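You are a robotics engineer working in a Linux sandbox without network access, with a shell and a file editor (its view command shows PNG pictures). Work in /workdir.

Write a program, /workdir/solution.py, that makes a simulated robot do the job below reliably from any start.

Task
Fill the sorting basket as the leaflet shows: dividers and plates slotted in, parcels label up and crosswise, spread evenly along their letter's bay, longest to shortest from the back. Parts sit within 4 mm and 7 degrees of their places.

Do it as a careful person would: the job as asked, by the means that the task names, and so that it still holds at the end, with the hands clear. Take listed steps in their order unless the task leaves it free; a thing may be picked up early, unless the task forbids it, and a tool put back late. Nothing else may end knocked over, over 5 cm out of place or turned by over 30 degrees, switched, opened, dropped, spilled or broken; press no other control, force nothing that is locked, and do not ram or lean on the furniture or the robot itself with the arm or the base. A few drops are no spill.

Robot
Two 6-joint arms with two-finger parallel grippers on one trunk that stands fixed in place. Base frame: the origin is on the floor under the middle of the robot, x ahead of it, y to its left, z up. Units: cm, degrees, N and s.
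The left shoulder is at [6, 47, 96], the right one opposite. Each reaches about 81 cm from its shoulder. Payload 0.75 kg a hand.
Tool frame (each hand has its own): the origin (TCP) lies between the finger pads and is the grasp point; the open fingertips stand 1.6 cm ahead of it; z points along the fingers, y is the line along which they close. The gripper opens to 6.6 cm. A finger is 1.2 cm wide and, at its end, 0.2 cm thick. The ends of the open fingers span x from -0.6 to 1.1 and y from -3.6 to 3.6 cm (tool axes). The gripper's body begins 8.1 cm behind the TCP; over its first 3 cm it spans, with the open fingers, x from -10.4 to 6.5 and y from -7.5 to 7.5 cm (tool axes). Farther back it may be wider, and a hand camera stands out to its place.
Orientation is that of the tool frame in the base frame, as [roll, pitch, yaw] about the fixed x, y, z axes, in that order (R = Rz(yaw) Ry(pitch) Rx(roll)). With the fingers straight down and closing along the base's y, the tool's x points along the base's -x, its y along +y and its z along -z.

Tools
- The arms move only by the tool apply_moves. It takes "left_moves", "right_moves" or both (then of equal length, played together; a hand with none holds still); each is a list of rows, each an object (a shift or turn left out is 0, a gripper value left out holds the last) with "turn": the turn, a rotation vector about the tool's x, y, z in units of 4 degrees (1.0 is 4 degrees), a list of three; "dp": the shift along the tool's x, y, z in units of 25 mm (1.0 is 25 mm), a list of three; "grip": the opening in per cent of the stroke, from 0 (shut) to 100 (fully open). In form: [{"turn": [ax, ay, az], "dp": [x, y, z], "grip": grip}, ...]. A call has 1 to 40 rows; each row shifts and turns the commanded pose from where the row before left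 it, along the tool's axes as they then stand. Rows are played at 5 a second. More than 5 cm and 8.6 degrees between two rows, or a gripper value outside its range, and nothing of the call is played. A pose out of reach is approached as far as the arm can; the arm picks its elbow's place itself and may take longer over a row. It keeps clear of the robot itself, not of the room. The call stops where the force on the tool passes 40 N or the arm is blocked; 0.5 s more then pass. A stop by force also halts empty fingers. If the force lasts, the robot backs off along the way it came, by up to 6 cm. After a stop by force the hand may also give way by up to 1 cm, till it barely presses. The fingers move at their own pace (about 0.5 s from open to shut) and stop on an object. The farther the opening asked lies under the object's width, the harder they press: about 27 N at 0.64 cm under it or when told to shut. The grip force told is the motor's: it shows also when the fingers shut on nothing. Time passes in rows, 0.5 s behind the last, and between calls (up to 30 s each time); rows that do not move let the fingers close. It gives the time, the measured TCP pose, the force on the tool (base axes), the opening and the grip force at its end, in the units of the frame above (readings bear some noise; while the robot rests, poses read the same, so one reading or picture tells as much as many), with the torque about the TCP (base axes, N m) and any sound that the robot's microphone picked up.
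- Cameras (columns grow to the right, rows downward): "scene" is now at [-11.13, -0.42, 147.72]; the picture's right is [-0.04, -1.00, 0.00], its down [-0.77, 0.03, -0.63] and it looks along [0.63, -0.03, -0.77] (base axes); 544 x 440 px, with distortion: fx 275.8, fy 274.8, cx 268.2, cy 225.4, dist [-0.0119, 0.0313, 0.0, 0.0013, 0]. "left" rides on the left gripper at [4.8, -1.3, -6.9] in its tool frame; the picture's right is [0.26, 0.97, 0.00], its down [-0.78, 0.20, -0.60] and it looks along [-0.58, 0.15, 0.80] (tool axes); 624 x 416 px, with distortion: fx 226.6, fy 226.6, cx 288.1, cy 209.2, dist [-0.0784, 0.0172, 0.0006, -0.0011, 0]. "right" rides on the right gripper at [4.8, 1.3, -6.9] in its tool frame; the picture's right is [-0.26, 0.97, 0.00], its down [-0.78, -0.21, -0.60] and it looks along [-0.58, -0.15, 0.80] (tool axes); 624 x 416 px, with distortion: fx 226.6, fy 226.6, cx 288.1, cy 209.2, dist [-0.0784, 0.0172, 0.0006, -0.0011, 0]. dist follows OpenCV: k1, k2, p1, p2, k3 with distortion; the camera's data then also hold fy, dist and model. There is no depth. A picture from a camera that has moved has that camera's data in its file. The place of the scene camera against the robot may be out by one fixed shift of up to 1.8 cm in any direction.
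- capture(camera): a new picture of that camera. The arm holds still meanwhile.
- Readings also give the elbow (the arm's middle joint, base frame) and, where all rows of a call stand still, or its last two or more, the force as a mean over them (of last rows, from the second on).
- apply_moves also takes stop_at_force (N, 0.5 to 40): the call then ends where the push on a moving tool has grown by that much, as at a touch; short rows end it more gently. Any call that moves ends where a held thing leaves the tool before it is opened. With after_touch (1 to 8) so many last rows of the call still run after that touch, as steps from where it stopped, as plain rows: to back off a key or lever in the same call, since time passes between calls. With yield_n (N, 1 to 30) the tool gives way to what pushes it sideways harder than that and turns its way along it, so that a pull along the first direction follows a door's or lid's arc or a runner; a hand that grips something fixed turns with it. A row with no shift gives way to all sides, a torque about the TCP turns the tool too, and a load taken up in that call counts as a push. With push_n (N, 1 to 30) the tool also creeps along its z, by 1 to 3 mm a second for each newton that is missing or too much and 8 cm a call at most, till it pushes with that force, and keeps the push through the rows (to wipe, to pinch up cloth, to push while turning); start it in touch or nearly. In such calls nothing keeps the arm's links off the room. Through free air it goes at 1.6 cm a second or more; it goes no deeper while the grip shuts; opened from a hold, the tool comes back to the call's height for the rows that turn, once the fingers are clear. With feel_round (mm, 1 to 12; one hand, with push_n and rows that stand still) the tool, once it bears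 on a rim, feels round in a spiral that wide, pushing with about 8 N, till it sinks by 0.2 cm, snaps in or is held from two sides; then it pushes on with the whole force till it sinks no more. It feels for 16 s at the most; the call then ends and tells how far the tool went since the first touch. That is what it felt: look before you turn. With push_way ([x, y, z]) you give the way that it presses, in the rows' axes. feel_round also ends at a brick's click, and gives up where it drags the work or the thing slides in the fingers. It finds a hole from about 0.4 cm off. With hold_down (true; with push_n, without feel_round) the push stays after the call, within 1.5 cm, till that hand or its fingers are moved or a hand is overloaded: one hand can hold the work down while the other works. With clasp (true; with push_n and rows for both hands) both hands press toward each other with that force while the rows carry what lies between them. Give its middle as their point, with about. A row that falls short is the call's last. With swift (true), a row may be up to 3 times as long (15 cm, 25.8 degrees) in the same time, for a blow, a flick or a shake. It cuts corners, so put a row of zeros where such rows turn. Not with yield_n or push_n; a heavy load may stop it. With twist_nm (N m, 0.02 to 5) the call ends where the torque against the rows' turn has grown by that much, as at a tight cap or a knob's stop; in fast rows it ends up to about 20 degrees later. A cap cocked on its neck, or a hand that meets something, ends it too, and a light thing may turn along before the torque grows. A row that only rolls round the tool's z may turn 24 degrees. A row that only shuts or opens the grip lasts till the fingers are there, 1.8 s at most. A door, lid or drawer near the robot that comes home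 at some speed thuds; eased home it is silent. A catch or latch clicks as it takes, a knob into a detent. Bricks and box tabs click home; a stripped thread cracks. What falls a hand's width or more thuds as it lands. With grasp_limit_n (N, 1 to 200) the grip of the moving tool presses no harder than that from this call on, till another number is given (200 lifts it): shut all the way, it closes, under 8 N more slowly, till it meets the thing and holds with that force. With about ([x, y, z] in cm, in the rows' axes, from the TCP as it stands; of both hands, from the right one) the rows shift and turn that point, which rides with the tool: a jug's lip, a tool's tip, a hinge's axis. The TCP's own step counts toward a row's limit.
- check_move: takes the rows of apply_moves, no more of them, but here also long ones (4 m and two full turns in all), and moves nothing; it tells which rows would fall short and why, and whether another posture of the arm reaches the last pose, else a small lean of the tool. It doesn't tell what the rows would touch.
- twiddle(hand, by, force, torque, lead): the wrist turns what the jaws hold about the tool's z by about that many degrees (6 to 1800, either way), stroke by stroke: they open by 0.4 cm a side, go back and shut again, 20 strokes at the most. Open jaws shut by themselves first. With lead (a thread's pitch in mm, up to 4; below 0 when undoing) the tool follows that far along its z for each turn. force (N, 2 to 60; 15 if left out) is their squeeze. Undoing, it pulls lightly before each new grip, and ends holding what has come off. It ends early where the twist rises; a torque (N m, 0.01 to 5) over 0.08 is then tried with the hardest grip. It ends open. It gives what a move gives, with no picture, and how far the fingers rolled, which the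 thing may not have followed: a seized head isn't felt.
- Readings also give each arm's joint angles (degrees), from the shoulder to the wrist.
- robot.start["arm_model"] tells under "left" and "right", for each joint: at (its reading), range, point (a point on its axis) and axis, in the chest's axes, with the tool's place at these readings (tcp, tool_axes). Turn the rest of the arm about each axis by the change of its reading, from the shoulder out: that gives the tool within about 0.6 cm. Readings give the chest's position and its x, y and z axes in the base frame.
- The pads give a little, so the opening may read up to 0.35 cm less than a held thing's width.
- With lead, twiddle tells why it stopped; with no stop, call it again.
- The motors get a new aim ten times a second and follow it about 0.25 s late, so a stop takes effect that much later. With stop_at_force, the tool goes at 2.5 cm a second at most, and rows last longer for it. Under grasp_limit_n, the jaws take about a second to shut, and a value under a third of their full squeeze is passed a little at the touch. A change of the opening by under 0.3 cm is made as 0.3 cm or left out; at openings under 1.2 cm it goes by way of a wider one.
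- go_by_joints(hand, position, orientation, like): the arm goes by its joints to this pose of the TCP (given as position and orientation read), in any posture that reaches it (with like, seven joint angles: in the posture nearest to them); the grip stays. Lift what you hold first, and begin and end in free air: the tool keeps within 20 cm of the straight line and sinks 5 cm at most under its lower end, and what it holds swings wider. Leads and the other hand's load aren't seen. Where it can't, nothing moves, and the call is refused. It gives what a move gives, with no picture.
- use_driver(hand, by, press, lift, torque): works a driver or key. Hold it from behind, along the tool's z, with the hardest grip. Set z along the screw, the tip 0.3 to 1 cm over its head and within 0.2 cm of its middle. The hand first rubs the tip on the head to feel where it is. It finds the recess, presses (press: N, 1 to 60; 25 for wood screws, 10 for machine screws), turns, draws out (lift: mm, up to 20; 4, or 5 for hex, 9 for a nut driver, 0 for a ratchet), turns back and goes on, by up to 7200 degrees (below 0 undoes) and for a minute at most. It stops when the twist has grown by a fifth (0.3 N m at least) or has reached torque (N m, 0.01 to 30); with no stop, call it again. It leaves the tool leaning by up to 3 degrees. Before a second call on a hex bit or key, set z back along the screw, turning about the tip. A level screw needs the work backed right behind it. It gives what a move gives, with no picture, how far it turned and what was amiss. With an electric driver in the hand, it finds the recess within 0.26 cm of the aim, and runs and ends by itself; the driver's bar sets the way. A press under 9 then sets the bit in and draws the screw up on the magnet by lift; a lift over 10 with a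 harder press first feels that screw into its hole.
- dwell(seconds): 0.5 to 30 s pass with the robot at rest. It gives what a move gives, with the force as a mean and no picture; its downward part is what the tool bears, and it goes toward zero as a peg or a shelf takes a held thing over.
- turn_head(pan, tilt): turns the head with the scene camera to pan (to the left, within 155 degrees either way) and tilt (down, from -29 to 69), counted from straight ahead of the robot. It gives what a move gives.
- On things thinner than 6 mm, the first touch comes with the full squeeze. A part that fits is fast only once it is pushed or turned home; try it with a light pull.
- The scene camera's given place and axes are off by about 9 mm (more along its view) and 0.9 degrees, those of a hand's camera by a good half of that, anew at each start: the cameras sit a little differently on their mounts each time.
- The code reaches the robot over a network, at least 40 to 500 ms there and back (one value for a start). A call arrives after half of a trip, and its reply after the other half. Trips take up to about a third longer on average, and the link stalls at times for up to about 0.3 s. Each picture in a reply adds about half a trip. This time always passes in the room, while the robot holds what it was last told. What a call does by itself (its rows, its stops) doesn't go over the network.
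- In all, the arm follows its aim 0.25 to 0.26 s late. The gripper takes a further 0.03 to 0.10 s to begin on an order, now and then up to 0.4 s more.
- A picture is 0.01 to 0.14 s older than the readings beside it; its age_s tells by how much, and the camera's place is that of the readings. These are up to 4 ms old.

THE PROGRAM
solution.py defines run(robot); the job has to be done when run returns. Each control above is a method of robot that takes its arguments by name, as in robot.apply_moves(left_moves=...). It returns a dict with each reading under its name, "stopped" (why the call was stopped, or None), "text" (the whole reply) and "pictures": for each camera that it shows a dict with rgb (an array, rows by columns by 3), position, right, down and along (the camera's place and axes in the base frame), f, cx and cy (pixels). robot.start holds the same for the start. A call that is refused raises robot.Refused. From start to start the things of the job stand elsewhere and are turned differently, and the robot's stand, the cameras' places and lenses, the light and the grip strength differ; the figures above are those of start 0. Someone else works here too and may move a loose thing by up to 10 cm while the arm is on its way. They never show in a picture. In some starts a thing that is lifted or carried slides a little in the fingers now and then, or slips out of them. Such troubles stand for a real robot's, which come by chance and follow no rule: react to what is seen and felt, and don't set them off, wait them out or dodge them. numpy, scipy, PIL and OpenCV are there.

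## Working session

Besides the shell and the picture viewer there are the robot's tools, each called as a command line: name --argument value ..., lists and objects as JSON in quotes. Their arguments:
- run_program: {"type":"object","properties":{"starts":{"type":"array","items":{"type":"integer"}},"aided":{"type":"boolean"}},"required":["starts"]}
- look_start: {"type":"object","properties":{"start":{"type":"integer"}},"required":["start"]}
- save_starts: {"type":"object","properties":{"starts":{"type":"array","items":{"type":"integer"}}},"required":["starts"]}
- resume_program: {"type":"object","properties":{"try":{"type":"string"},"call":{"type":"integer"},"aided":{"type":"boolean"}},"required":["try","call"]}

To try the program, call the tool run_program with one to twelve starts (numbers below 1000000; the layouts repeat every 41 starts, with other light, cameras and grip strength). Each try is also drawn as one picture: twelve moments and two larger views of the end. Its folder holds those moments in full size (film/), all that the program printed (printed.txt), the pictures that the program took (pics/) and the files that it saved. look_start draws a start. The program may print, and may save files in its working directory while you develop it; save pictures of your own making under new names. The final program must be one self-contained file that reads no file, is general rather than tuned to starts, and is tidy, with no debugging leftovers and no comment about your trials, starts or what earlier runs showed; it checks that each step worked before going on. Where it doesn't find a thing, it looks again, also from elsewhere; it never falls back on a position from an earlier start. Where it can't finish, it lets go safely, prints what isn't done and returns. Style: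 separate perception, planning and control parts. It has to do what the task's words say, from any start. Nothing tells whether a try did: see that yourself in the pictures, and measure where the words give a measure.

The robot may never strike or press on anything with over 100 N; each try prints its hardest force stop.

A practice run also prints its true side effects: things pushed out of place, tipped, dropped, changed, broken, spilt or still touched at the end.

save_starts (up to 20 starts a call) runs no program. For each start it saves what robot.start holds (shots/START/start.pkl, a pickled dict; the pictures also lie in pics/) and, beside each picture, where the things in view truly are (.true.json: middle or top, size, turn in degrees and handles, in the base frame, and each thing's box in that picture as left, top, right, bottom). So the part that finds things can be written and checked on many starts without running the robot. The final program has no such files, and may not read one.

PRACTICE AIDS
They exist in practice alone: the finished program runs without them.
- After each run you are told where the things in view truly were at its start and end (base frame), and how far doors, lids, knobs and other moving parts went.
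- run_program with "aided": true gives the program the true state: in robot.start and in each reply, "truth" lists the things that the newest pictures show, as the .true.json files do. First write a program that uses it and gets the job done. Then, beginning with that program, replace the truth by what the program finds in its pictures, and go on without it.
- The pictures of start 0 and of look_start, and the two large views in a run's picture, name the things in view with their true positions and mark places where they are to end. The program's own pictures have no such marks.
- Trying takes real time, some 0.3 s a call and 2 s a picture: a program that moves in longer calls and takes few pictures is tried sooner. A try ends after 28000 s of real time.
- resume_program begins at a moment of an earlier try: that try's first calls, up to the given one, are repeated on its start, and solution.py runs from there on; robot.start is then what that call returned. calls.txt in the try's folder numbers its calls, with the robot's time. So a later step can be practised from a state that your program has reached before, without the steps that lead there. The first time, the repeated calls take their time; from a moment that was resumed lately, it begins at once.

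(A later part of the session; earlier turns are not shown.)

```bash
cd /workdir && cat src/60_arm.py src/62_rig.py src/63_eyes.py
```

```text
# ======================================================================================================================
# Control: one arm
# ======================================================================================================================

class Slack:
    """Learns how far each joint rests from its command: it sags under weight and trails by its friction."""

    # For each joint: a constant part, a part for each kg cm of weight, the trail, and the trail for each kg cm.
    TYPICAL = np.array([(0, 0, 0.12, 0), (0, 0.0095, 0.1, 0.006), (0, 0.009, 0.4, 0), (0, 0.04, 0.2, 0),
                        (0, 0.03, 0.2, 0), (0, 0, 0.2, 0)])
    SPREAD = np.array([(0.05, 0, 0.1, 0), (0.2, 0.002, 0.2, 0.002), (0.2, 0.004, 0.2, 0.002), (0.1, 0.02, 0.1, 0.01),
                       (0.15, 0.02, 0.1, 0.01), (0.05, 0, 0.1, 0)])
    SCATTER = np.array([0.13, 0.2, 0.3, 0.2, 0.22, 0.22])

    def __init__(self, hand):
        self.hand = hand
        self.weights = self.TYPICAL.copy()
        self.doubt = np.array([np.diag(row ** 2) for row in self.SPREAD])

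    def _terms(self, joints, direction):
        moment = gravity_moments(self.hand, joints)
        return np.stack([np.ones_like(moment), moment, -direction + 0 * moment, -direction * abs(moment)], axis=-1)

    def predict(self, joints, direction=0.0):
        """Reading minus command, for joints that move in these directions; 0 stands for a joint that stays."""
        return (self._terms(joints, direction) * self.weights).sum(axis=-1)

    def learn(self, joints, direction, seen):
        for joint, terms in enumerate(self._terms(joints, direction)):
            if direction[joint]:
                self.doubt[joint, 0, 0] += 0.02 ** 2
                spread = self.doubt[joint] @ terms
                gain = spread / (terms @ spread + self.SCATTER[joint] ** 2)
                self.weights[joint] += gain * np.clip(seen[joint] - terms @ self.weights[joint], -0.8, 0.8)
                self.doubt[joint] -= np.outer(gain, spread)


def play(robot, commands, **options):
    """Plays joint commands as rows, given for one arm or for both."""
    rows = {arm.hand + "_moves": arm.rows(mine) for arm, mine in commands.items()}
    count = max(map(len, rows.values()))
    rows = {name: mine + [{"dp": [0, 0, 0]}] * (count - len(mine)) for name, mine in rows.items()}
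    for first in range(0, count, 40):
        reply = robot.apply_moves(**{name: mine[first:first + 40] for name, mine in rows.items()}, **options)
        for arm, mine in commands.items():
            arm.read(reply)
            arm.command = arm.at_ease if reply["stopped"] else mine[-1]
        if reply["stopped"]:
            raise Trouble(f"a move was stopped: {reply['stopped']}")


class Arm:
    """Moves one arm to true tool poses, making up for its errors, sag and friction."""

    def __init__(self, robot, hand, calibration):
        self.robot, self.hand, self.calibration = robot, hand, calibration
        self.slack = Slack(hand)
        self.reading = self.opening = None
        self.read(robot.start)
        self.command = self.at_ease

    def read(self, reply):
        self.reading = solve_joints(self.hand, read_tool(reply, self.hand), np.inf)
        self.opening = reply[self.hand + "_width"]

    @property
    def at_ease(self):
        """The command under which the arm stays where it is and presses on nothing."""
        return self.reading - self.slack.predict(self.reading)

    @property
    def model(self):
        return self.calibration.models[self.hand]

    @property
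    def joints(self):
        return self.model.joints(self.reading)

    @property
    def tool(self):
        return self.model.tool(self.reading)

    def rows(self, commands):
        poses = tool_pose(self.hand, np.vstack([self.command, commands]))
        stops = [poses[0], *np.concatenate([blend(a, b, 4.9, 8.5) for a, b in zip(poses, poses[1:])])]
        steps = [to_vector(inverse(a) @ b) for a, b in zip(stops, stops[1:])]
        return [{"dp": (step[:3] / 2.5).tolist(), "turn": (step[3:] / 4).tolist()} for step in steps]

    def commands_under_load(self, motions):
        """Commands that take the tool along with these motions of the room, keeping the lead that a load needs."""
        path = solve_joints(self.hand, motions @ self.tool)
        if np.isnan(path).any():
            raise Trouble(f"the {self.hand} arm cannot reach there")
        return self.command + self.model.reading(path) - self.reading

    def relax(self):
        play(self.robot, {self: [self.at_ease]})

    def follow(self, path, speed=4.0, free=True, **options):
        """Runs along a path of true joint angles at up to this many cm a row. In free air it learns its slack."""
        start = self.reading
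        path = np.vstack([start, self.model.reading(np.atleast_2d(path))])
        reach = np.r_[0, np.cumsum(np.linalg.norm(np.diff(path, axis=0) * JOINT_LEVER, axis=1) + 1e-9)]
        easing = [speed / 2] if reach[-1] > speed else []
        steps = easing + [speed] * int(np.ceil(max(reach[-1] / speed - 1, 0))) + easing + [speed / 4]
        stations = np.cumsum(steps) / sum(steps) * reach[-1]
        aims = np.column_stack([np.interp(stations, reach, column) for column in path.T])
        direction, reached, directions = np.zeros(6), start, []
        for aim in aims:
            moves = (abs(aim - reached) > 0.1) | ((aim - reached) * direction > 0)
            direction, reached = np.where(moves, np.sign(aim - reached), direction), np.where(moves, aim, reached)
            directions.append(direction)
        play(self.robot, {self: aims - self.slack.predict(aims, np.array(directions))}, **options)
        if free:
            if not alike(*tool_pose(self.hand, np.array([self.reading, aims[-1]])), 1.3, 6.0):
                self.relax()
                raise Trouble(f"something is in the way of the {self.hand} arm")
            last_stretch = aims[-1] - np.vstack([start, aims])[-4:][0]
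            self.slack.learn(self.reading, direction * (last_stretch * direction > 0.7), self.reading - self.command)

    def through(self, poses, speed=2.0, **options):
        """Moves the tool through those of the poses that it can reach."""
        path = solve_joints(self.hand, np.asarray(poses))
        path = path[~np.isnan(path).any(axis=1)]
        if not len(path):
            raise Trouble(f"the {self.hand} arm cannot reach there")
        self.follow(path, speed, **options)

    def line(self, goal, speed=2.0, **options):
        self.through(blend(self.tool, goal), speed, **options)

    def settle(self, goal, tolerance, point=(0, 0, 0), tries=8, free=True):
        """Corrects the pose until a point of the tool is within the tolerances (x, y, z and the turns about them).

        Every command lands with some scatter, so only the joints that are worth it are moved.
        """
        def error(reading):
            tool = self.model.tool(reading)
            place = apply(goal, [point])[0] - apply(tool, [point])[0]
            return np.r_[place, to_vector(goal @ inverse(tool))[3:]] / tolerance

        choices = [np.array(choice, bool) for choice in itertools.product((0, 1), repeat=6)][1:]
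        for _ in range(tries):
            wrong = error(self.reading)
            if max(np.hypot(*wrong[:2]), *abs(wrong[2:])) < 1:
                return
            effect = np.column_stack([(wrong - error(self.reading + 0.1 * axis)) / 0.1 for axis in np.eye(6)])
            scatter = ((effect * Slack.SCATTER) ** 2).sum(axis=0)
            steps = np.zeros((len(choices), 6))
            for step, choice in zip(steps, choices):
                part = effect[:, choice]
                step[choice] = np.linalg.solve(part.T @ part + 0.1 * np.eye(choice.sum()), part.T @ wrong)
            step = steps[np.argmin(((steps @ effect.T - wrong) ** 2).sum(axis=1) + 0.5 * (steps != 0) @ scatter)]
            before, direction = self.reading, np.sign(step)
            play(self.robot, {self: [before + step - self.slack.predict(before, direction)]})
            if free:
                self.slack.learn(self.reading, direction, self.reading - self.command)

    def grip(self, opening, limit=200.0):
        """Opens or shuts the fingers, pressing with no more than the limit."""
        row = {"grip": float(np.clip(100 * opening / FULL_OPENING, 0, 100))}
        self.read(self.robot.apply_moves(**{self.hand + "_moves": [row]}, grasp_limit_n=limit))


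# ======================================================================================================================
# Control: both arms in the known world
# ======================================================================================================================

@dataclass
class Held:
    part: Part
    grip: np.ndarray  # the tool's pose in the part's frame
    width: float
    origin: np.ndarray  # the pose from which the part was taken


class Rig:
    """Takes the hands where they are wanted, one at a time, with the other arm out of the way."""

    PARKING = {hand: solve_joints(hand, shift(31, 46 * SIDE[hand], 108) @ turn("y", 180)) for hand in HANDS}

    def __init__(self, robot):
        self.robot = robot
        self.calibration = Calibration(robot.start)
        self.arms = {hand: Arm(robot, hand, self.calibration) for hand in HANDS}
        self.held = dict.fromkeys(HANDS)
        self.world = None

    def holder(self):
        return next((hand for hand in HANDS if self.held[hand]), None)

    def points(self, hand):
        """Points on the gripper and on what it holds, in the tool frame."""
        points, held = gripper_points(hand, self.arms[hand].opening), self.held[hand]
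        return np.vstack([points, held_points(held.part, held.grip)]) if held else points

    def obstacles(self, hand):
        obstacles, rival = Obstacles(self.world), other(hand)
        arm, held = self.arms[rival], self.held[rival]
        if not self.parked(rival):
            to_tool = inverse(arm.tool)
            obstacles.airborne.append(lambda p: gripper_distance(rival, apply(to_tool, p), arm.opening, arm.opening))
            if held:
                half = held.part.size / 2
                obstacles.airborne.append(lambda p: box_distance(apply(held.grip @ to_tool, p), -half, half))
        return obstacles

    def parked(self, hand):
        return travel(self.arms[hand].joints, self.PARKING[hand]) < 9

    def speed(self, hand):
        return 3.0 if self.held[hand] else 4.5

    def route(self, hand, joints):
        arm = self.arms[hand]
        arm.follow(plan_route(self.obstacles(hand), hand, arm.joints, joints, self.points(hand)), self.speed(hand))

    def park(self, *hands):
        for hand in sorted(hands, key=lambda hand: -self.arms[hand].tool[2, 3]):
            if not self.parked(hand):
                self.route(hand, self.PARKING[hand])

    def go(self, hand, tool):
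        self.park(other(hand))
        self.route(hand, solve_joints(hand, tool))

    def open(self, hand, opening=FULL_OPENING):
        if abs(self.arms[hand].opening - opening) > 0.2:
            self.arms[hand].grip(opening)

    def viewpoints(self, hand, target, distances, lowest=0.0):
        return find_viewpoints(Obstacles(self.world), hand, self.arms[hand].model.mount, np.asarray(target, float),
                               distances, self.points(hand), lowest)

    def go_to_view(self, hand, viewpoints, costs):
        """Goes to the cheapest viewpoint to which the arm has a route. Tells whether there is one."""
        arm = self.arms[hand]
        for best in np.argsort(costs + 0.02 * travel(viewpoints.joints, arm.joints))[:4]:
            self.park(other(hand))
            try:
                route = plan_route(self.obstacles(hand), hand, arm.joints, viewpoints.joints[best], self.points(hand))
            except Trouble:
                continue
            arm.follow(route, self.speed(hand))
            return True
        return False


# ======================================================================================================================
# Control: where to look
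# ======================================================================================================================

class Eyes:
    """Takes the cameras to what has to be seen, and enters what they show in the world."""

    SURVEY = {"left": ((-11, 29), (-11, 41), (1, 41), (1, 29), (13, 29), (13, 41)),
              "right": ((-11, -28), (-8, -38), (8, -38), (2, -27), (12, -27))}  # on the board

    def __init__(self, rig):
        self.rig = rig
        self.tints = {}
        self.scene_error = np.eye(4)
        self.vouched_for = set()  # parts that have just been seen well

    @property
    def world(self):
        return self.rig.world

    def picture(self, hand):
        view = View(self.rig.robot.capture(camera=hand)["pictures"][hand], hand, self.rig.arms[hand].opening)
        view.board_tint = self.tints.get(hand)
        return self.rig.calibration.correct(view)

    def overview(self):
        return View(self.rig.robot.capture(camera="scene")["pictures"]["scene"])

    def look_at(self, point, hands=HANDS, earlier=(), lowest=0.0):
        """A near and steep picture of a point, from another side than the earlier ones, or None."""
        choices = []
        for hand in hands:
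            options = self.rig.viewpoints(hand, point, (22, 26, 31), lowest)
            costs = 0.2 * options.distance + 0.002 * options.tilt ** 2
            for view in earlier:
                costs = costs + 8 * ramp(options.sight @ unit(point - view.pose[:3, 3]), 0.85, 1.0)
            choices.append((costs.min(initial=np.inf) + 3 * self.rig.parked(hand), hand, options, costs))
        for _, hand, options, costs in sorted(choices, key=lambda choice: choice[0]):
            if self.rig.go_to_view(hand, options, costs):
                return self.picture(hand)
        return None

    # The basket

    def find_basket(self):
        """Finds the basket, and learns from its floor where the hands and their cameras truly are."""
        rig, rough = self.rig, spot_basket(View(self.rig.robot.start["pictures"]["scene"]))
        for pan, tilt in ((0, 50), (15, 45), (-15, 45), (0, 60)):
            if rough is None:
                rig.robot.turn_head(pan=pan, tilt=tilt)
                rough = spot_basket(self.overview())
        if rough is None:
            raise Trouble("the basket is not to be seen")
        rig.world = World(rough)
        rig.park(*HANDS)
        for hand in HANDS:
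            rig.open(hand)
        if self.study_floor(7, doubt=5.0, lowest=BASKET_FLOOR + 18) < 4:
            raise Trouble("a hand's camera does not make out the basket's floor")
        for hand in 2 * HANDS:
            basket = rig.calibration.add_fingers(hand)
            if basket is not None:
                self.world.basket = basket
        self.world.home = self.world.basket
        self.scene_error = self.world.basket @ inverse(rough)

    def study_floor(self, count, doubt, lowest=0.0):
        """Refines the calibration by looks at the basket's floor. Tells how many were good for the worse hand."""
        self.rig.calibration.new_basket_place(self.world.basket)
        return min([self._study_floor(hand, count, doubt, lowest) for hand in sorted(HANDS, key=self.rig.parked)])

    def _study_floor(self, hand, count, doubt, lowest):
        calibration, good = self.rig.calibration, 0
        tried = [sighting.view.joints for sighting, _ in calibration.sightings if sighting.view.hand == hand]
        spots = itertools.cycle(((0, 0), (3, 5), (3, -5), (-2, 4), (-2, -4)))
        for spot in itertools.islice(spots, 2 * count + 2):
            options = self.rig.viewpoints(hand, (self.world.basket @ shift(*spot))[:3, 3], (22, 26, 30, 35), lowest)
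            novelty = np.min([np.linalg.norm((options.joints - joints) * [2, 1.5, 1, 1, 1, 0.5], axis=1)
                              for joints in tried] + [np.full(len(options.joints), 90.0)], axis=0)
            if not self.rig.go_to_view(hand, options, 0.3 * options.distance + 0.002 * options.tilt ** 2 - 0.1 * novelty):
                continue
            view = self.picture(hand)
            tried.append(view.joints)
            sighting = sight_floor(view, self.world.basket, doubt if good < 3 else 1.5)
            basket = calibration.add(sighting) if sighting and sighting.certain else None
            if basket is not None:
                self.world.move_basket(basket)
                good += 1
                if good == count:
                    break
        return good

    def track_basket(self, view, only_certain=False):
        """Corrects the basket's pose from a view. Tells whether the view showed it."""
        basket = sight_basket(view, self.world.basket, only_certain)
        if basket is not None:
            self.world.move_basket(basket)
        return basket is not None

    def track_basket_by_both(self):
        """Corrects the basket's pose by the mean of what both hands' cameras show."""
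        poses = [sight_basket(self.picture(hand), self.world.basket, False) for hand in HANDS]
        if poses := [pose for pose in poses if pose is not None]:
            self.world.move_basket(levelled(np.mean(poses, axis=0), BASKET_FLOOR))

    def relocate_basket(self):
        """Finds the basket anew, first from afar and then from near by. Gives the last view."""
        self.rig.park(*HANDS)
        rough, views = spot_basket(self.overview()), []
        if rough is not None and not alike(self.scene_error @ rough, self.world.basket, 2.0, 6.0):
            self.world.move_basket(self.scene_error @ rough)
        for spot in ((0, 0), (-5, 0), (-3, 11), (-3, -11), (4, 11), (4, -11)):
            if view := self.look_at((self.world.basket @ shift(*spot))[:3, 3], earlier=views):
                views.append(view)
                if self.track_basket(view, only_certain=True):
                    return view
        if not (views and self.track_basket(views[0])):
            raise Trouble("the basket's floor is not to be seen")
        return views[0]

    # Parts at rest

    def missing(self):
        held = [held.part for held in self.rig.held.values() if held]
        return [part for part in PARTS if part not in self.world.poses and part not in held]

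    def survey(self):
        """Finds the parts on the board on both sides of the basket."""
        world, zones = self.world, []
        for hand in sorted(HANDS, key=self.rig.parked):
            points = apply(world.board, [(x, y, 3.0) for x, y in self.SURVEY[hand]])
            views = list(filter(None, (self.look_at(point, [hand], lowest=BOARD_TOP + 15) for point in points)))
            if not views:
                raise Trouble(f"the {hand} hand's camera does not get to see the board")
            self.tints[hand] = board_tint(views, world)
            for view in views:
                view.board_tint = self.tints[hand]
            zones.append(Zone(views, (world.board @ shift(0, 34 * SIDE[hand]))[:3, 3], 26.0))
        find_parts(zones, PARTS, world)
        world.add_stands()
        world.sort_dividers()

    def search(self, part, near):
        """Looks for a part round a point, and then all over the table. Tells whether it is found."""
        spots = apply(self.world.board, np.column_stack(grid((-12, 2, 16, 28), range(-49, 50, 14), (0,))))
        spots = spots[self.world.on_table(spots)]
        spots = spots[np.argsort(np.linalg.norm((spots - near)[:, :2], axis=1))]
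        return self._find_at(part, near, 3) or any(self._find_at(part, spot, 2) for spot in spots)

    def _find_at(self, part, spot, looks):
        spot, views = np.r_[spot[:2], self.world.ground(spot) + 3.0], []
        while len(views) < looks and (view := self.look_at(spot, earlier=views)):
            views.append(view)
        if views:
            find_parts([Zone(views, spot, 12.0)], self.missing(), self.world)
        if part in self.world.poses:
            self.vouched_for.add(part)
        return part in self.world.poses

    def confirm(self, part, hand):
        """Corrects the pose of the part under a hand. Tells whether it is there, and else takes a better look."""
        view, vouched_for = self.picture(hand), part in self.vouched_for
        self.vouched_for.discard(part)
        if self.world.in_basket(self.world.poses[part]):
            self.track_basket(view)
        pose = refit_resting(view, part, self.world)
        if pose is not None:
            self.world.poses[part] = pose
        elif not vouched_for:
            self.measure(part)
            self.vouched_for |= {part} & self.world.poses.keys()
        return pose is not None or vouched_for

    def measure(self, part, view=None):
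        """Measures where a part lies, in a view or in better ones. Forgets it if it is gone. Gives the last view."""
        world, views = self.world, []
        for looks in range(3):
            if looks or not view:
                view = self.look_at(world.poses[part][:3, 3], earlier=views) or view
                views += [view] if view else []
            if view and (not world.in_basket(world.poses[part]) or self.track_basket(view) or looks == 2):
                pose = refit_resting(view, part, world)
                if pose is not None:
                    world.settle(part, pose)
                    return view
        world.forget(part)
        return view

    # Parts in the hand

    def check_grip(self, hand, looker=None):
        """Corrects what is known of how a hand holds its part. Gives the picture."""
        held, tool, view = self.rig.held[hand], self.rig.arms[hand].tool, self.picture(looker or hand)
        pose = refit_held(view, held.part, tool @ inverse(held.grip), tool)
        if pose is not None:
            held.grip = inverse(pose) @ tool
        return view
```

```bash
cd /workdir && cat src/64_handling.py src/70_job.py; cat dev/hooks.py dev/show.sh dev/mk.sh
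```

```text
# ======================================================================================================================
# Control: taking, passing, placing and inserting parts
# ======================================================================================================================

SQUEEZE = {"parcel": 15.0, "plate": 200.0, "divider": 200.0}
LIGHT_SQUEEZE = 6.0
SLOT_DEPTH = {"parcel": 0.0, "plate": POCKET_TOP - POCKET_FLOOR, "divider": RIB_TOP}
AS_PLANNED = (0.4, 5.0)  # how far things may lie from where a plan has them


def centred(grip):
    """The grip after the fingers have squared the part up and pushed it to their middle."""
    axis = np.argmax(abs(grip[:3, 1]))
    closing = np.eye(3)[axis] * np.sign(grip[axis, 1])
    rotation = Rotation.from_rotvec(np.cross(grip[:3, 1], closing)).as_matrix() @ grip[:3, :3]
    return make_pose(rotation, apply(grip, [PAD])[0] * (closing == 0) - rotation @ PAD)


class Handler:
    """Carries out the steps of a plan. A step ends early where a look shows that the plan no longer holds."""

    def __init__(self, rig, eyes):
        self.rig, self.eyes, self.world = rig, eyes, rig.world
        self.drag_lead = collections.defaultdict(shift)  # how far beyond its place each parcel has to be dragged

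    def _spans(self, hand, width):
        return max(width - 0.45, 0.1) < self.rig.arms[hand].opening < width + 0.25

    def _check_hold(self, hand):
        held = self.rig.held[hand]
        if not self._spans(hand, held.width):
            raise Trouble(f"the {held.part.name} has slipped out of the fingers")

    def _shut_on(self, hand, held):
        self.rig.arms[hand].grip(0, SQUEEZE[held.part.kind])
        self.rig.held[hand] = held if self._spans(hand, held.width) else None
        return self.rig.held[hand] is not None

    def _withdraw(self, reach):
        arm = self.rig.arms[reach.hand]
        self.rig.held[reach.hand] = None
        arm.grip(reach.opening)
        arm.through(way_up(arm.tool, reach.lift)[1:])

    def _straddle(self, part, reach):
        """Brings the open fingers round a part. Gives the tool's aim, or None if the part is not as planned."""
        rig, hand, arm = self.rig, reach.hand, self.rig.arms[reach.hand]
        rig.open(hand)
        rig.go(hand, way_up(reach.tool, reach.lift)[-1])
        if not self.eyes.confirm(part, hand) or not alike(self.world.poses[part], reach.pose, *AS_PLANNED):
            return None
        way = way_up(self.world.poses[part] @ inverse(reach.pose) @ reach.tool, reach.lift)
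        rig.open(hand, reach.opening)
        arm.through(way[-2:2:-1], 2.5)
        arm.settle(way[3], (0.25, 0.25, 0.4, 2, 2, 2), tries=3)
        arm.through(way[2::-1], 1.5)
        arm.settle(way[0], (0.2, 0.2, 0.15, 1.5, 1.5, 1.0), tries=3)
        return way[0]

    def _leave(self, part, reach, pose):
        """Lets go of a part at a pose, and measures where it has come to rest."""
        self.world.poses[part] = pose
        self._withdraw(reach)
        self.rig.open(reach.hand)
        self.eyes.measure(part, self.eyes.picture(reach.hand))

    def pick(self, part, reach):
        arm, aim = self.rig.arms[reach.hand], self._straddle(part, reach)
        if aim is None:
            return
        held = Held(part, centred(reach.grip @ inverse(aim) @ arm.tool), reach.width, self.world.poses[part])
        self.world.forget(part)
        if not self._shut_on(reach.hand, held):
            self._withdraw(reach)
            raise Trouble(f"the fingers missed the {part.name}")
        arm.through(way_up(arm.tool, reach.lift, part)[1:], 1.5)

    def drag(self, part, reach):
        """Takes light hold of a parcel that lies near its place, and drags it there."""
        world, arm, aim = self.world, self.rig.arms[reach.hand], self._straddle(part, reach)
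        if aim is None:
            return
        grip = inverse(world.poses[part]) @ aim
        along = (inverse(aim) @ arm.tool)[:3, 3] * [1, 0, 1]
        goal = self.drag_lead[part] @ world.target(part) @ grip @ shift(*along)
        arm.grip(0, LIGHT_SQUEEZE)
        arm.line(goal, 0.7, free=False)
        arm.settle(goal, (0.07, 0.07, 0.2, 2, 2, 1.2), inverse(grip)[:3, 3], free=False)
        self._leave(part, reach, world.target(part))
        if world.in_place(part, 0.7, 10.0):
            self.drag_lead[part] = shift(*0.7 * (world.target(part) - world.poses[part])[:2, 3]) @ self.drag_lead[part]

    def put(self, reach):
        """Sets the held part down or slots it in, and measures where it has come to rest."""
        rig, world, hand, arm = self.rig, self.world, reach.hand, self.rig.arms[reach.hand]
        held, basket, inside = rig.held[hand], world.basket, world.in_basket(reach.pose)
        part = held.part

        def look():
            self._check_hold(hand)
            view = self.eyes.check_grip(hand)
            if inside:
                self.eyes.track_basket(view)
            moved = world.basket @ inverse(basket) if inside else np.eye(4)
            return moved @ reach.pose, moved @ reach.tool @ inverse(reach.grip) @ held.grip

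        rig.go(hand, way_up(reach.tool, reach.lift, part)[-1])
        pose, tool = look()
        if not alike(tool, reach.tool, *AS_PLANNED):
            return
        way, above = way_up(tool, reach.lift, part), shift(z=SLOT_DEPTH[part.kind] + 0.8) @ tool
        arm.through([*way[way[:, 2, 3] > above[2, 3] + 1][-2::-1], above])
        middle = inverse(held.grip)[:3, 3]
        arm.settle(above, (0.2, 0.2, 0.3, 2, 2, 2), middle, tries=3)
        pose, tool = look()
        if part.kind == "parcel":
            arm.line(shift(z=0.12) @ tool, 1.0)
            arm.settle(shift(z=0.12) @ tool, (0.1, 0.1, 0.12, 2, 2, 1.5), middle)
        else:
            self._insert(hand, pose)
        self._leave(part, reach, pose)

    def _insert(self, hand, seat):
        """Dips the held part at the likeliest places of its slot until it goes in, and presses it home."""
        arm, held = self.rig.arms[hand], self.rig.held[hand]
        search, depth = SlotSearch(held.part, seat), SLOT_DEPTH[held.part.kind]
        to_foot = inverse(held.grip) @ shift(z=-held.part.size[2] / 2)
        for _ in range(14):
            tool = search.best_guess() @ seat @ held.grip
            arm.line(shift(z=depth + 0.5) @ tool, 1.0, free=False)
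            arm.settle(shift(z=depth + 0.5) @ tool, (0.08, 0.08, 0.2, 0.8, 0.8, 0.3), to_foot[:3, 3], tries=5)
            arm.line(shift(z=depth - 0.25) @ tool, 0.7, free=False)
            foot = arm.tool @ to_foot
            arm.line(shift(z=depth - 1.1) @ tool, 0.7, free=False)
            if (arm.tool - tool)[2, 3] < depth - 0.6:
                arm.line(shift(z=-0.25) @ tool, 0.8, free=False)
                if (arm.tool - tool)[2, 3] < 0.3 * depth:
                    return arm.relax()
            search.failed_at(foot)
        raise Trouble(f"the {held.part.name} does not go in")

    def hand_over(self, giver, step):
        rig, taker, held = self.rig, step.hand, self.rig.held[giver]
        arm, planned = rig.arms[taker], held.grip
        rig.go(giver, step.pose @ held.grip)
        rig.open(taker)
        rig.route(taker, solve_joints(taker, step.pose @ step.grip @ shift(z=-HANDOVER_BACK)))
        self._check_hold(giver)
        self.eyes.check_grip(giver)
        self.eyes.check_grip(giver, looker=taker)
        if not alike(held.grip, planned, *AS_PLANNED):
            return
        pose, leaver = rig.arms[giver].tool @ inverse(held.grip), taker
        tool = pose @ step.grip
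        rig.open(taker, min(step.width + 2 * HANDOVER_GAP, FULL_OPENING))
        try:
            arm.line(tool @ shift(z=-3.0), 2.0)
            arm.settle(tool @ shift(z=-3.0), (0.2, 0.2, 0.2, 2, 2, 2), tries=3)
            arm.line(tool, 1.2)
            arm.settle(tool, (0.15, 0.15, 0.15, 2, 2, 2), tries=3)
            if not self._shut_on(taker, Held(held.part, centred(inverse(pose) @ arm.tool), step.width, held.origin)):
                raise Trouble(f"the {taker} hand missed the {held.part.name}")
            leaver = giver
        finally:
            rig.held[leaver] = None
            rig.arms[leaver].grip((held if leaver == giver else step).width + 2 * HANDOVER_GAP)
            rig.arms[leaver].line(rig.arms[leaver].tool @ shift(z=-HANDOVER_BACK), 2.0)

    def slide_basket(self, goal, tolerance):
        """Slides the basket by its front rim until it is within a length and an angle of the goal."""
        rig, world, before = self.rig, self.world, self.world.basket
        grips = {hand: rim_grip(hand, before, goal) for hand in HANDS}
        rig.park(*HANDS)
        for hand, grip in grips.items():
            rig.open(hand, 4.5)
            rig.route(hand, solve_joints(hand, before @ grip @ shift(z=-RIM_BACK)))
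            self.eyes.track_basket(self.eyes.picture(hand))
        if not alike(world.basket, before, 1.0, 3.0):
            raise Trouble("the basket has moved")
        with contextlib.ExitStack() as afterwards:
            for hand, arm in rig.arms.items():
                arm.line(world.basket @ grips[hand])
                afterwards.callback(self._leave_rim, hand)
                arm.settle(world.basket @ grips[hand], (0.15, 0.15, 0.15, 2, 2, 1))
            for arm in rig.arms.values():
                arm.grip(0)
                afterwards.callback(arm.relax)
                if abs(arm.opening - RIM_WIDTH) > 0.6:
                    raise Trouble("the fingers missed the basket's rim")
            self._steer_basket(goal, tolerance)
        self.eyes.track_basket(self.eyes.picture(HANDS[0]))

    def _steer_basket(self, goal, tolerance):
        """Moves the held basket in ever shorter stretches, for friction lets it be steered only while it slides."""
        world, arms = self.world, self.rig.arms.values()
        ahead = goal[:2, 0] * np.sign((goal - world.basket)[:2, 3] @ goal[:2, 0] + 1e-9)
        for _ in range(14):
            if alike(world.basket, goal, *tolerance):
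                return
            left = max((goal - world.basket)[:2, 3] @ ahead, 0.0)
            motions = blend(world.basket, shift(*-ahead * min(0.3 * left, 3.0)) @ goal, 0.5) @ inverse(world.basket)
            before = [arm.tool for arm in arms]
            play(self.rig.robot, {arm: arm.commands_under_load(motions) for arm in arms})
            world.move_basket(carried_along(world.basket, before, [arm.tool for arm in arms]))
            self.eyes.track_basket_by_both()

    def _leave_rim(self, hand):
        arm = self.rig.arms[hand]
        arm.grip(4.5)
        arm.line(arm.tool @ shift(z=-RIM_BACK))
        self.rig.open(hand)

    def back_off(self):
        """After trouble: notes a part that is no longer held, and lifts the hands clear of what is round them."""
        rig = self.rig
        for hand, arm in rig.arms.items():
            held, arm.slack = rig.held[hand], Slack(hand)
            if held:
                arm.grip(0, SQUEEZE[held.part.kind])
                if not self._spans(hand, held.width):
                    self.world.last_seen[held.part] = (arm.tool @ inverse(held.grip))[:3, 3]
                    rig.held[hand] = held = None
            if Obstacles(self.world).clearance(apply(arm.tool, rig.points(hand))) < 2.2 or arm.tool[2, 3] < 84:
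                arm.through(way_up(arm.tool, 10.0, held and held.part)[1:], 1.5)
            if not held:
                rig.open(hand)

    def lay_down(self, hand):
        """Lowers the held part to whatever is under it, and lets go."""
        arm, held = self.rig.arms[hand], self.rig.held[hand]
        points = apply(arm.tool, self.rig.points(hand))
        room = (points[:, 2] - Relief(self.world).at(points)).min()
        with contextlib.suppress(Trouble):
            arm.line(shift(z=-room) @ arm.tool, 1.0, free=False, stop_at_force=12)
        self.world.last_seen[held.part] = arm.tool[:3, 3]
        self._withdraw(Reach(hand, None, held.grip, held.width, arm.tool, held.width + 1.5, 10.0))


# ======================================================================================================================
# The job
# ======================================================================================================================

class NoWay(Exception):
    """A part is not to be found, or cannot be brought to its place."""


class Job:
    """Does the leaflet's steps in their order, and tries again where something goes wrong."""

    WELL_PLACED, PLACED = (0.2, 3.5), (0.31, 5.5)
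    MOST_STEPS = 24  # for one part

    def __init__(self, robot):
        self.mishaps = (Trouble, robot.Refused, ValueError, cv2.error)
        self.rig = Rig(robot)
        self.eyes = Eyes(self.rig)
        self.world = self.handler = None
        self.drags, self.slides = collections.Counter(), collections.Counter()

    def attempt(self, action, *arguments):
        """Runs an action, and gets the hands clear if it fails. Tells whether it ran to its end."""
        try:
            action(*arguments)
            return True
        except self.mishaps as mishap:
            print(f"trouble: {mishap}")
        if self.handler:
            with contextlib.suppress(*self.mishaps):
                self.handler.back_off()
                self.eyes.relocate_basket()
        return False

    def prepare(self):
        if not self.handler:
            self.eyes.find_basket()
            self.world, self.handler = self.rig.world, Handler(self.rig, self.eyes)
        self.eyes.survey()
        for part in PARTS:
            if part not in self.world.poses:
                self.eyes.search(part, self.last_seen(part))

    def last_seen(self, part):
        """Where to begin looking for a part. One that has not been seen yet may be hidden behind the basket."""
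        return self.world.last_seen.get(part, (self.world.board @ shift(BOARD_HALF[0]))[:3, 3])

    def bring_basket_near(self):
        """Slides the basket to where the hands reach all of it."""
        places = working_places(self.world)
        if places and not alike(self.world.basket, places[0], 2.5, 6.0):
            self.handler.slide_basket(places[0], (0.6, 1.0))
            self.eyes.study_floor(2, doubt=2.0)

    def return_basket(self):
        if not alike(self.world.basket, self.world.home, 0.25, 0.7):
            self.handler.slide_basket(self.world.home, (0.08, 0.2))

    def is_done(self, part):
        return self.world.in_place(part, *(self.WELL_PLACED if self.drags[part] < 2 else self.PLACED))

    def step(self, part):
        """Takes the next step toward a part's place."""
        world, hand = self.world, self.rig.holder()
        if hand:
            return self.carry_on(hand)
        if part not in world.poses:
            if not self.eyes.search(part, self.last_seen(part)):
                raise NoWay(f"the {part.name} is not to be found")
            return
        planner = Planner(world, part, world.target(part))
        reach = planner.drag_from(world.poses[part]) if self.drags[part] % 6 < 5 else None
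        if reach or world.in_place(part, *self.PLACED):
            self.drags[part] += 1
            return reach and self.handler.drag(part, reach)
        reach, cost = planner.from_rest(world.poses[part])
        if cost > 30 and self.slides[part] < 2:
            cost_there, place = best_working_place(world, part)
            if cost_there < cost - 5 and not alike(place, world.basket, 1.0, 3.0):
                self.slides[part] += 1
                return self.handler.slide_basket(place, (0.3, 1.0))
        if not reach:
            raise NoWay(f"no way to bring the {part.name} to its place")
        self.handler.pick(part, reach)

    def carry_on(self, hand):
        held = self.rig.held[hand]
        planner = Planner(self.world, held.part, self.world.target(held.part))
        step = planner.from_hand(hand, held.grip, held.width)
        if isinstance(step, Handover):
            return self.handler.hand_over(hand, step)
        self.handler.put(step or planner.set_down(hand, held.grip, held.width, held.origin))
        self.drags[held.part] = 0

    def set_down(self, hand):
        held = self.rig.held[hand]
        planner = Planner(self.world, held.part, self.world.target(held.part))
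        self.handler.put(planner.set_down(hand, held.grip, held.width, held.origin))

    def let_go(self):
        for way in (self.set_down, self.set_down, self.set_down, self.handler.lay_down):
            if self.rig.holder():
                self.attempt(way, self.rig.holder())

    def bring(self, part):
        try:
            for _ in range(self.MOST_STEPS):
                if not self.is_done(part):
                    self.attempt(self.step, part)
        except NoWay as reason:
            print(reason)
        self.let_go()

    def review(self):
        """Measures all parts once more, and takes a closer look at those that are not in place."""
        view = self.eyes.relocate_basket()
        for part in PARTS:
            if self.world.in_place(part, 1.0, 10.0):
                view = self.eyes.measure(part, view)
            if part in self.world.poses and part in self.undone():
                view = self.eyes.measure(part) or view

    def undone(self):
        return [part for part in PARTS if not (self.world and self.world.in_place(part, *self.PLACED))]

    def fill(self):
        """Goes through the leaflet's steps, and again for what is not in place after that."""
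        for _ in range(3):
            for step in (DIVIDERS, PLATES, PARCELS):
                if todo := [part for part in self.undone() if part in step]:
                    self.attempt(self.bring_basket_near)
                for part in todo:
                    self.bring(part)
            self.attempt(self.review)
            if not self.undone():
                return

    def put_basket_back(self):
        """Returns the basket to where it stood. Tells whether all in it has stayed in place."""
        undone, before = self.undone(), self.world.basket
        for _ in range(3):
            self.attempt(self.return_basket)
        if self.world.basket is not before:
            self.attempt(self.review)
        return set(self.undone()) <= set(undone)

    def run(self):
        if any(self.attempt(self.prepare) for _ in range(3)):
            for _ in range(3):
                self.fill()
                if self.put_basket_back():
                    break
        if self.world:
            self.attempt(self.rig.park, *HANDS)
        undone = ", ".join(part.name for part in self.undone())
        print(f"Not in place: {undone}." if undone else "The basket is filled as the leaflet shows.")


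def run(robot):
    Job(robot).run()

# ---- dev: logging hooks
_run=run
def hook(cls,name,before=None,after=None):
    f=getattr(cls,name)
    def g(self,*a,**k):
        if before: before(self,*a,**k)
        r=f(self,*a,**k)
        if after: after(self,r,*a,**k)
        return r
    setattr(cls,name,g)
def run(robot):
    S=Spy(robot);J=Job(S);S.rig=rig=J.rig;S.G=None;S.eyes=J.eyes
    def tag(t): S.tag=t
    def stamp(): return 't=%.0f real %.0f call %d v%d'%(S.t,time.time()-T0,S.calls,S.n)
    def rel(p): w=rig.world;return to_vector(inverse(w.target(p))@w.poses[p])[[0,1,2,5]] if p in w.poses else None
    def terr(p,pose):
        if S.G is None or not S.truth: return ''
        return truth_error(S,p,pose)
    def found(s,r):
        if 'sorting basket' in S.truth: S.G=gauge(rig.world.home,S.b0)
        LOG('home',rig.world.home[:2,3],yaw_of(rig.world.home),stamp())
    if 'sorting basket' in S.truth: S.b0=S.truth['sorting basket']['centre'][:2]
    hook(Eyes,'find_basket',lambda s:tag('cal'),found)
    def surveyed(s,r):
        w=rig.world;LOG('survey',stamp(),'missing',[p.name for p in s.missing()])
        if S.G is not None:
            for p,q in w.poses.items():
                t=truth_for(S,p,q)
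                if t and np.linalg.norm((S.G@true_pose(t)-q)[:3,3])>.35: LOG('   ',p.name,truth_error(S,p,q,False))
    hook(Eyes,'survey',lambda s:tag('survey'),surveyed)
    hook(Eyes,'search',lambda s,p,n:(tag('search '+p.name),LOG('  SEARCH',p.name,n,stamp())),lambda s,r,p,n:LOG('  SEARCHED',r and to_vector(rig.world.poses[p]),r and terr(p,rig.world.poses[p]),stamp()))
    def c0(s,p,h): tag('confirm '+p.name);S.old=rig.world.poses[p]
    hook(Eyes,'confirm',c0,lambda s,r,p,h:LOG('  v%d confirm'%(S.n-1),*(('moved %.2f %.0f'%difference(S.old,rig.world.poses[p]),terr(p,rig.world.poses[p])) if p in rig.world.poses else ('GONE',))))
    def g0(s,h,looker=None): tag(('offer ' if looker else 'grip ')+rig.held[h].part.name);S.old=rig.held[h].grip
    hook(Eyes,'check_grip',g0,lambda s,r,h,looker=None:LOG('  v%d %s'%(S.n-1,'offer' if looker else 'grip'),'unseen' if S.old is rig.held[h].grip else 'moved %.2f %.0f'%difference(inverse(S.old),inverse(rig.held[h].grip)),terr(rig.held[h].part,rig.arms[h].tool@inverse(rig.held[h].grip))))
    def m0(s,p,v=None): tag('result '+p.name);S.n0=S.n
    hook(Eyes,'measure',m0,lambda s,r,p,v=None:LOG('  v%d RESULT'%(S.n-1),p.name,'+%d'%(S.n-S.n0),rel(p),terr(p,rig.world.poses[p]) if p in rig.world.poses else ''))
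    def t0(s,v=None,**k): S.oldb=rig.world.basket
    def t1(s,r,v,**k):
        d=to_vector(inverse(S.oldb)@rig.world.basket)[[0,1,5]]
        if not r or abs(d[:2]).max()>.15 or S.tag=='slide': LOG('    basket',d if r else 'unseen', rig.world.basket[:2,3]-rig.world.home[:2,3],'%.2f'%yaw_of(inverse(rig.world.home)@rig.world.basket))
    hook(Eyes,'track_basket',t0,t1)
    def t2(s,r): LOG('    both',to_vector(inverse(S.oldb)@rig.world.basket)[[0,1,5]],'at',to_vector(inverse(rig.world.home)@rig.world.basket)[[0,1,5]],'lead',[((tool_pose(h,a.command)-tool_pose(h,a.at_ease))[:3,3]).round(1).tolist() for h,a in rig.arms.items()],[round(a.opening,2) for a in rig.arms.values()])
    hook(Eyes,'track_basket_by_both',t0,t2)
    hook(Handler,'drag',lambda s,p,r:LOG(' drag',describe(r)))
    hook(Eyes,'relocate_basket',lambda s:(tag('relocate'),LOG('  RELOCATE',stamp())))
    hook(Handler,'pick',lambda s,p,r:LOG(' pick',describe(r)))
    hook(Handler,'put',lambda s,r:LOG(' put',describe(r)))
    hook(Handler,'hand_over',lambda s,g,r:LOG(' pass',describe(r)))
    hook(Handler,'_shut_on',None,lambda s,r,h,held:r or LOG('  MISS',held.width,rig.arms[h].opening))
    hook(Handler,'slide_basket',lambda s,g,t:(tag('slide'),LOG('slide to',g[:2,3]-rig.world.home[:2,3],stamp())))
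    hook(SlotSearch,'failed_at',lambda s,f:LOG('  peck failed',to_vector(inverse(s.seat)@f)))
    def ins(s,r,h,seat): LOG('  seated',to_vector(inverse(seat)@rig.arms[h].tool@inverse(rig.held[h].grip)))
    hook(Handler,'_insert',None,ins)
    hook(Job,'bring',lambda s,p:LOG(p.name,stamp()))
    hook(Job,'review',lambda s:LOG('review',stamp()))
    def bo(s): LOG('  TROUBLE',stamp(),traceback.format_exc()[-400:] if 'Trouble' not in traceback.format_exc()[-300:] else '')
    hook(Handler,'back_off',bo)
    def attempt(self,action,*a,_f=Job.attempt):
        def wrapped(*a):
            try: action(*a)
            except Exception as e:
                LOG('  EXC',repr(e)[:300] if isinstance(e,Trouble) else traceback.format_exc()[-900:]);raise
        return _f(self,wrapped,*a)
    Job.attempt=attempt
    try: experiment(J,S)
    except Exception: LOG(traceback.format_exc()[-2500:])
    LOG('end',stamp(),'drags',sum(J.drags.values()));tag('end');J.eyes.overview()
#!/bin/bash
# usage: show.sh run_start from to
sed -e 's/(est tilt [0-9]*)//' -e 's/truth-est/te/' -e 's/  */ /g' -e 's/ parcel//' runs/$1/log.txt | grep -v '^$' | sed -n "$2,$3p" | cut -c1-150
#!/bin/bash
cd /workdir; cat src/*.py dev/harness.py dev/aid.py dev/hooks.py dev/$1.py > solution.py; python3 -m py_compile solution.py
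```

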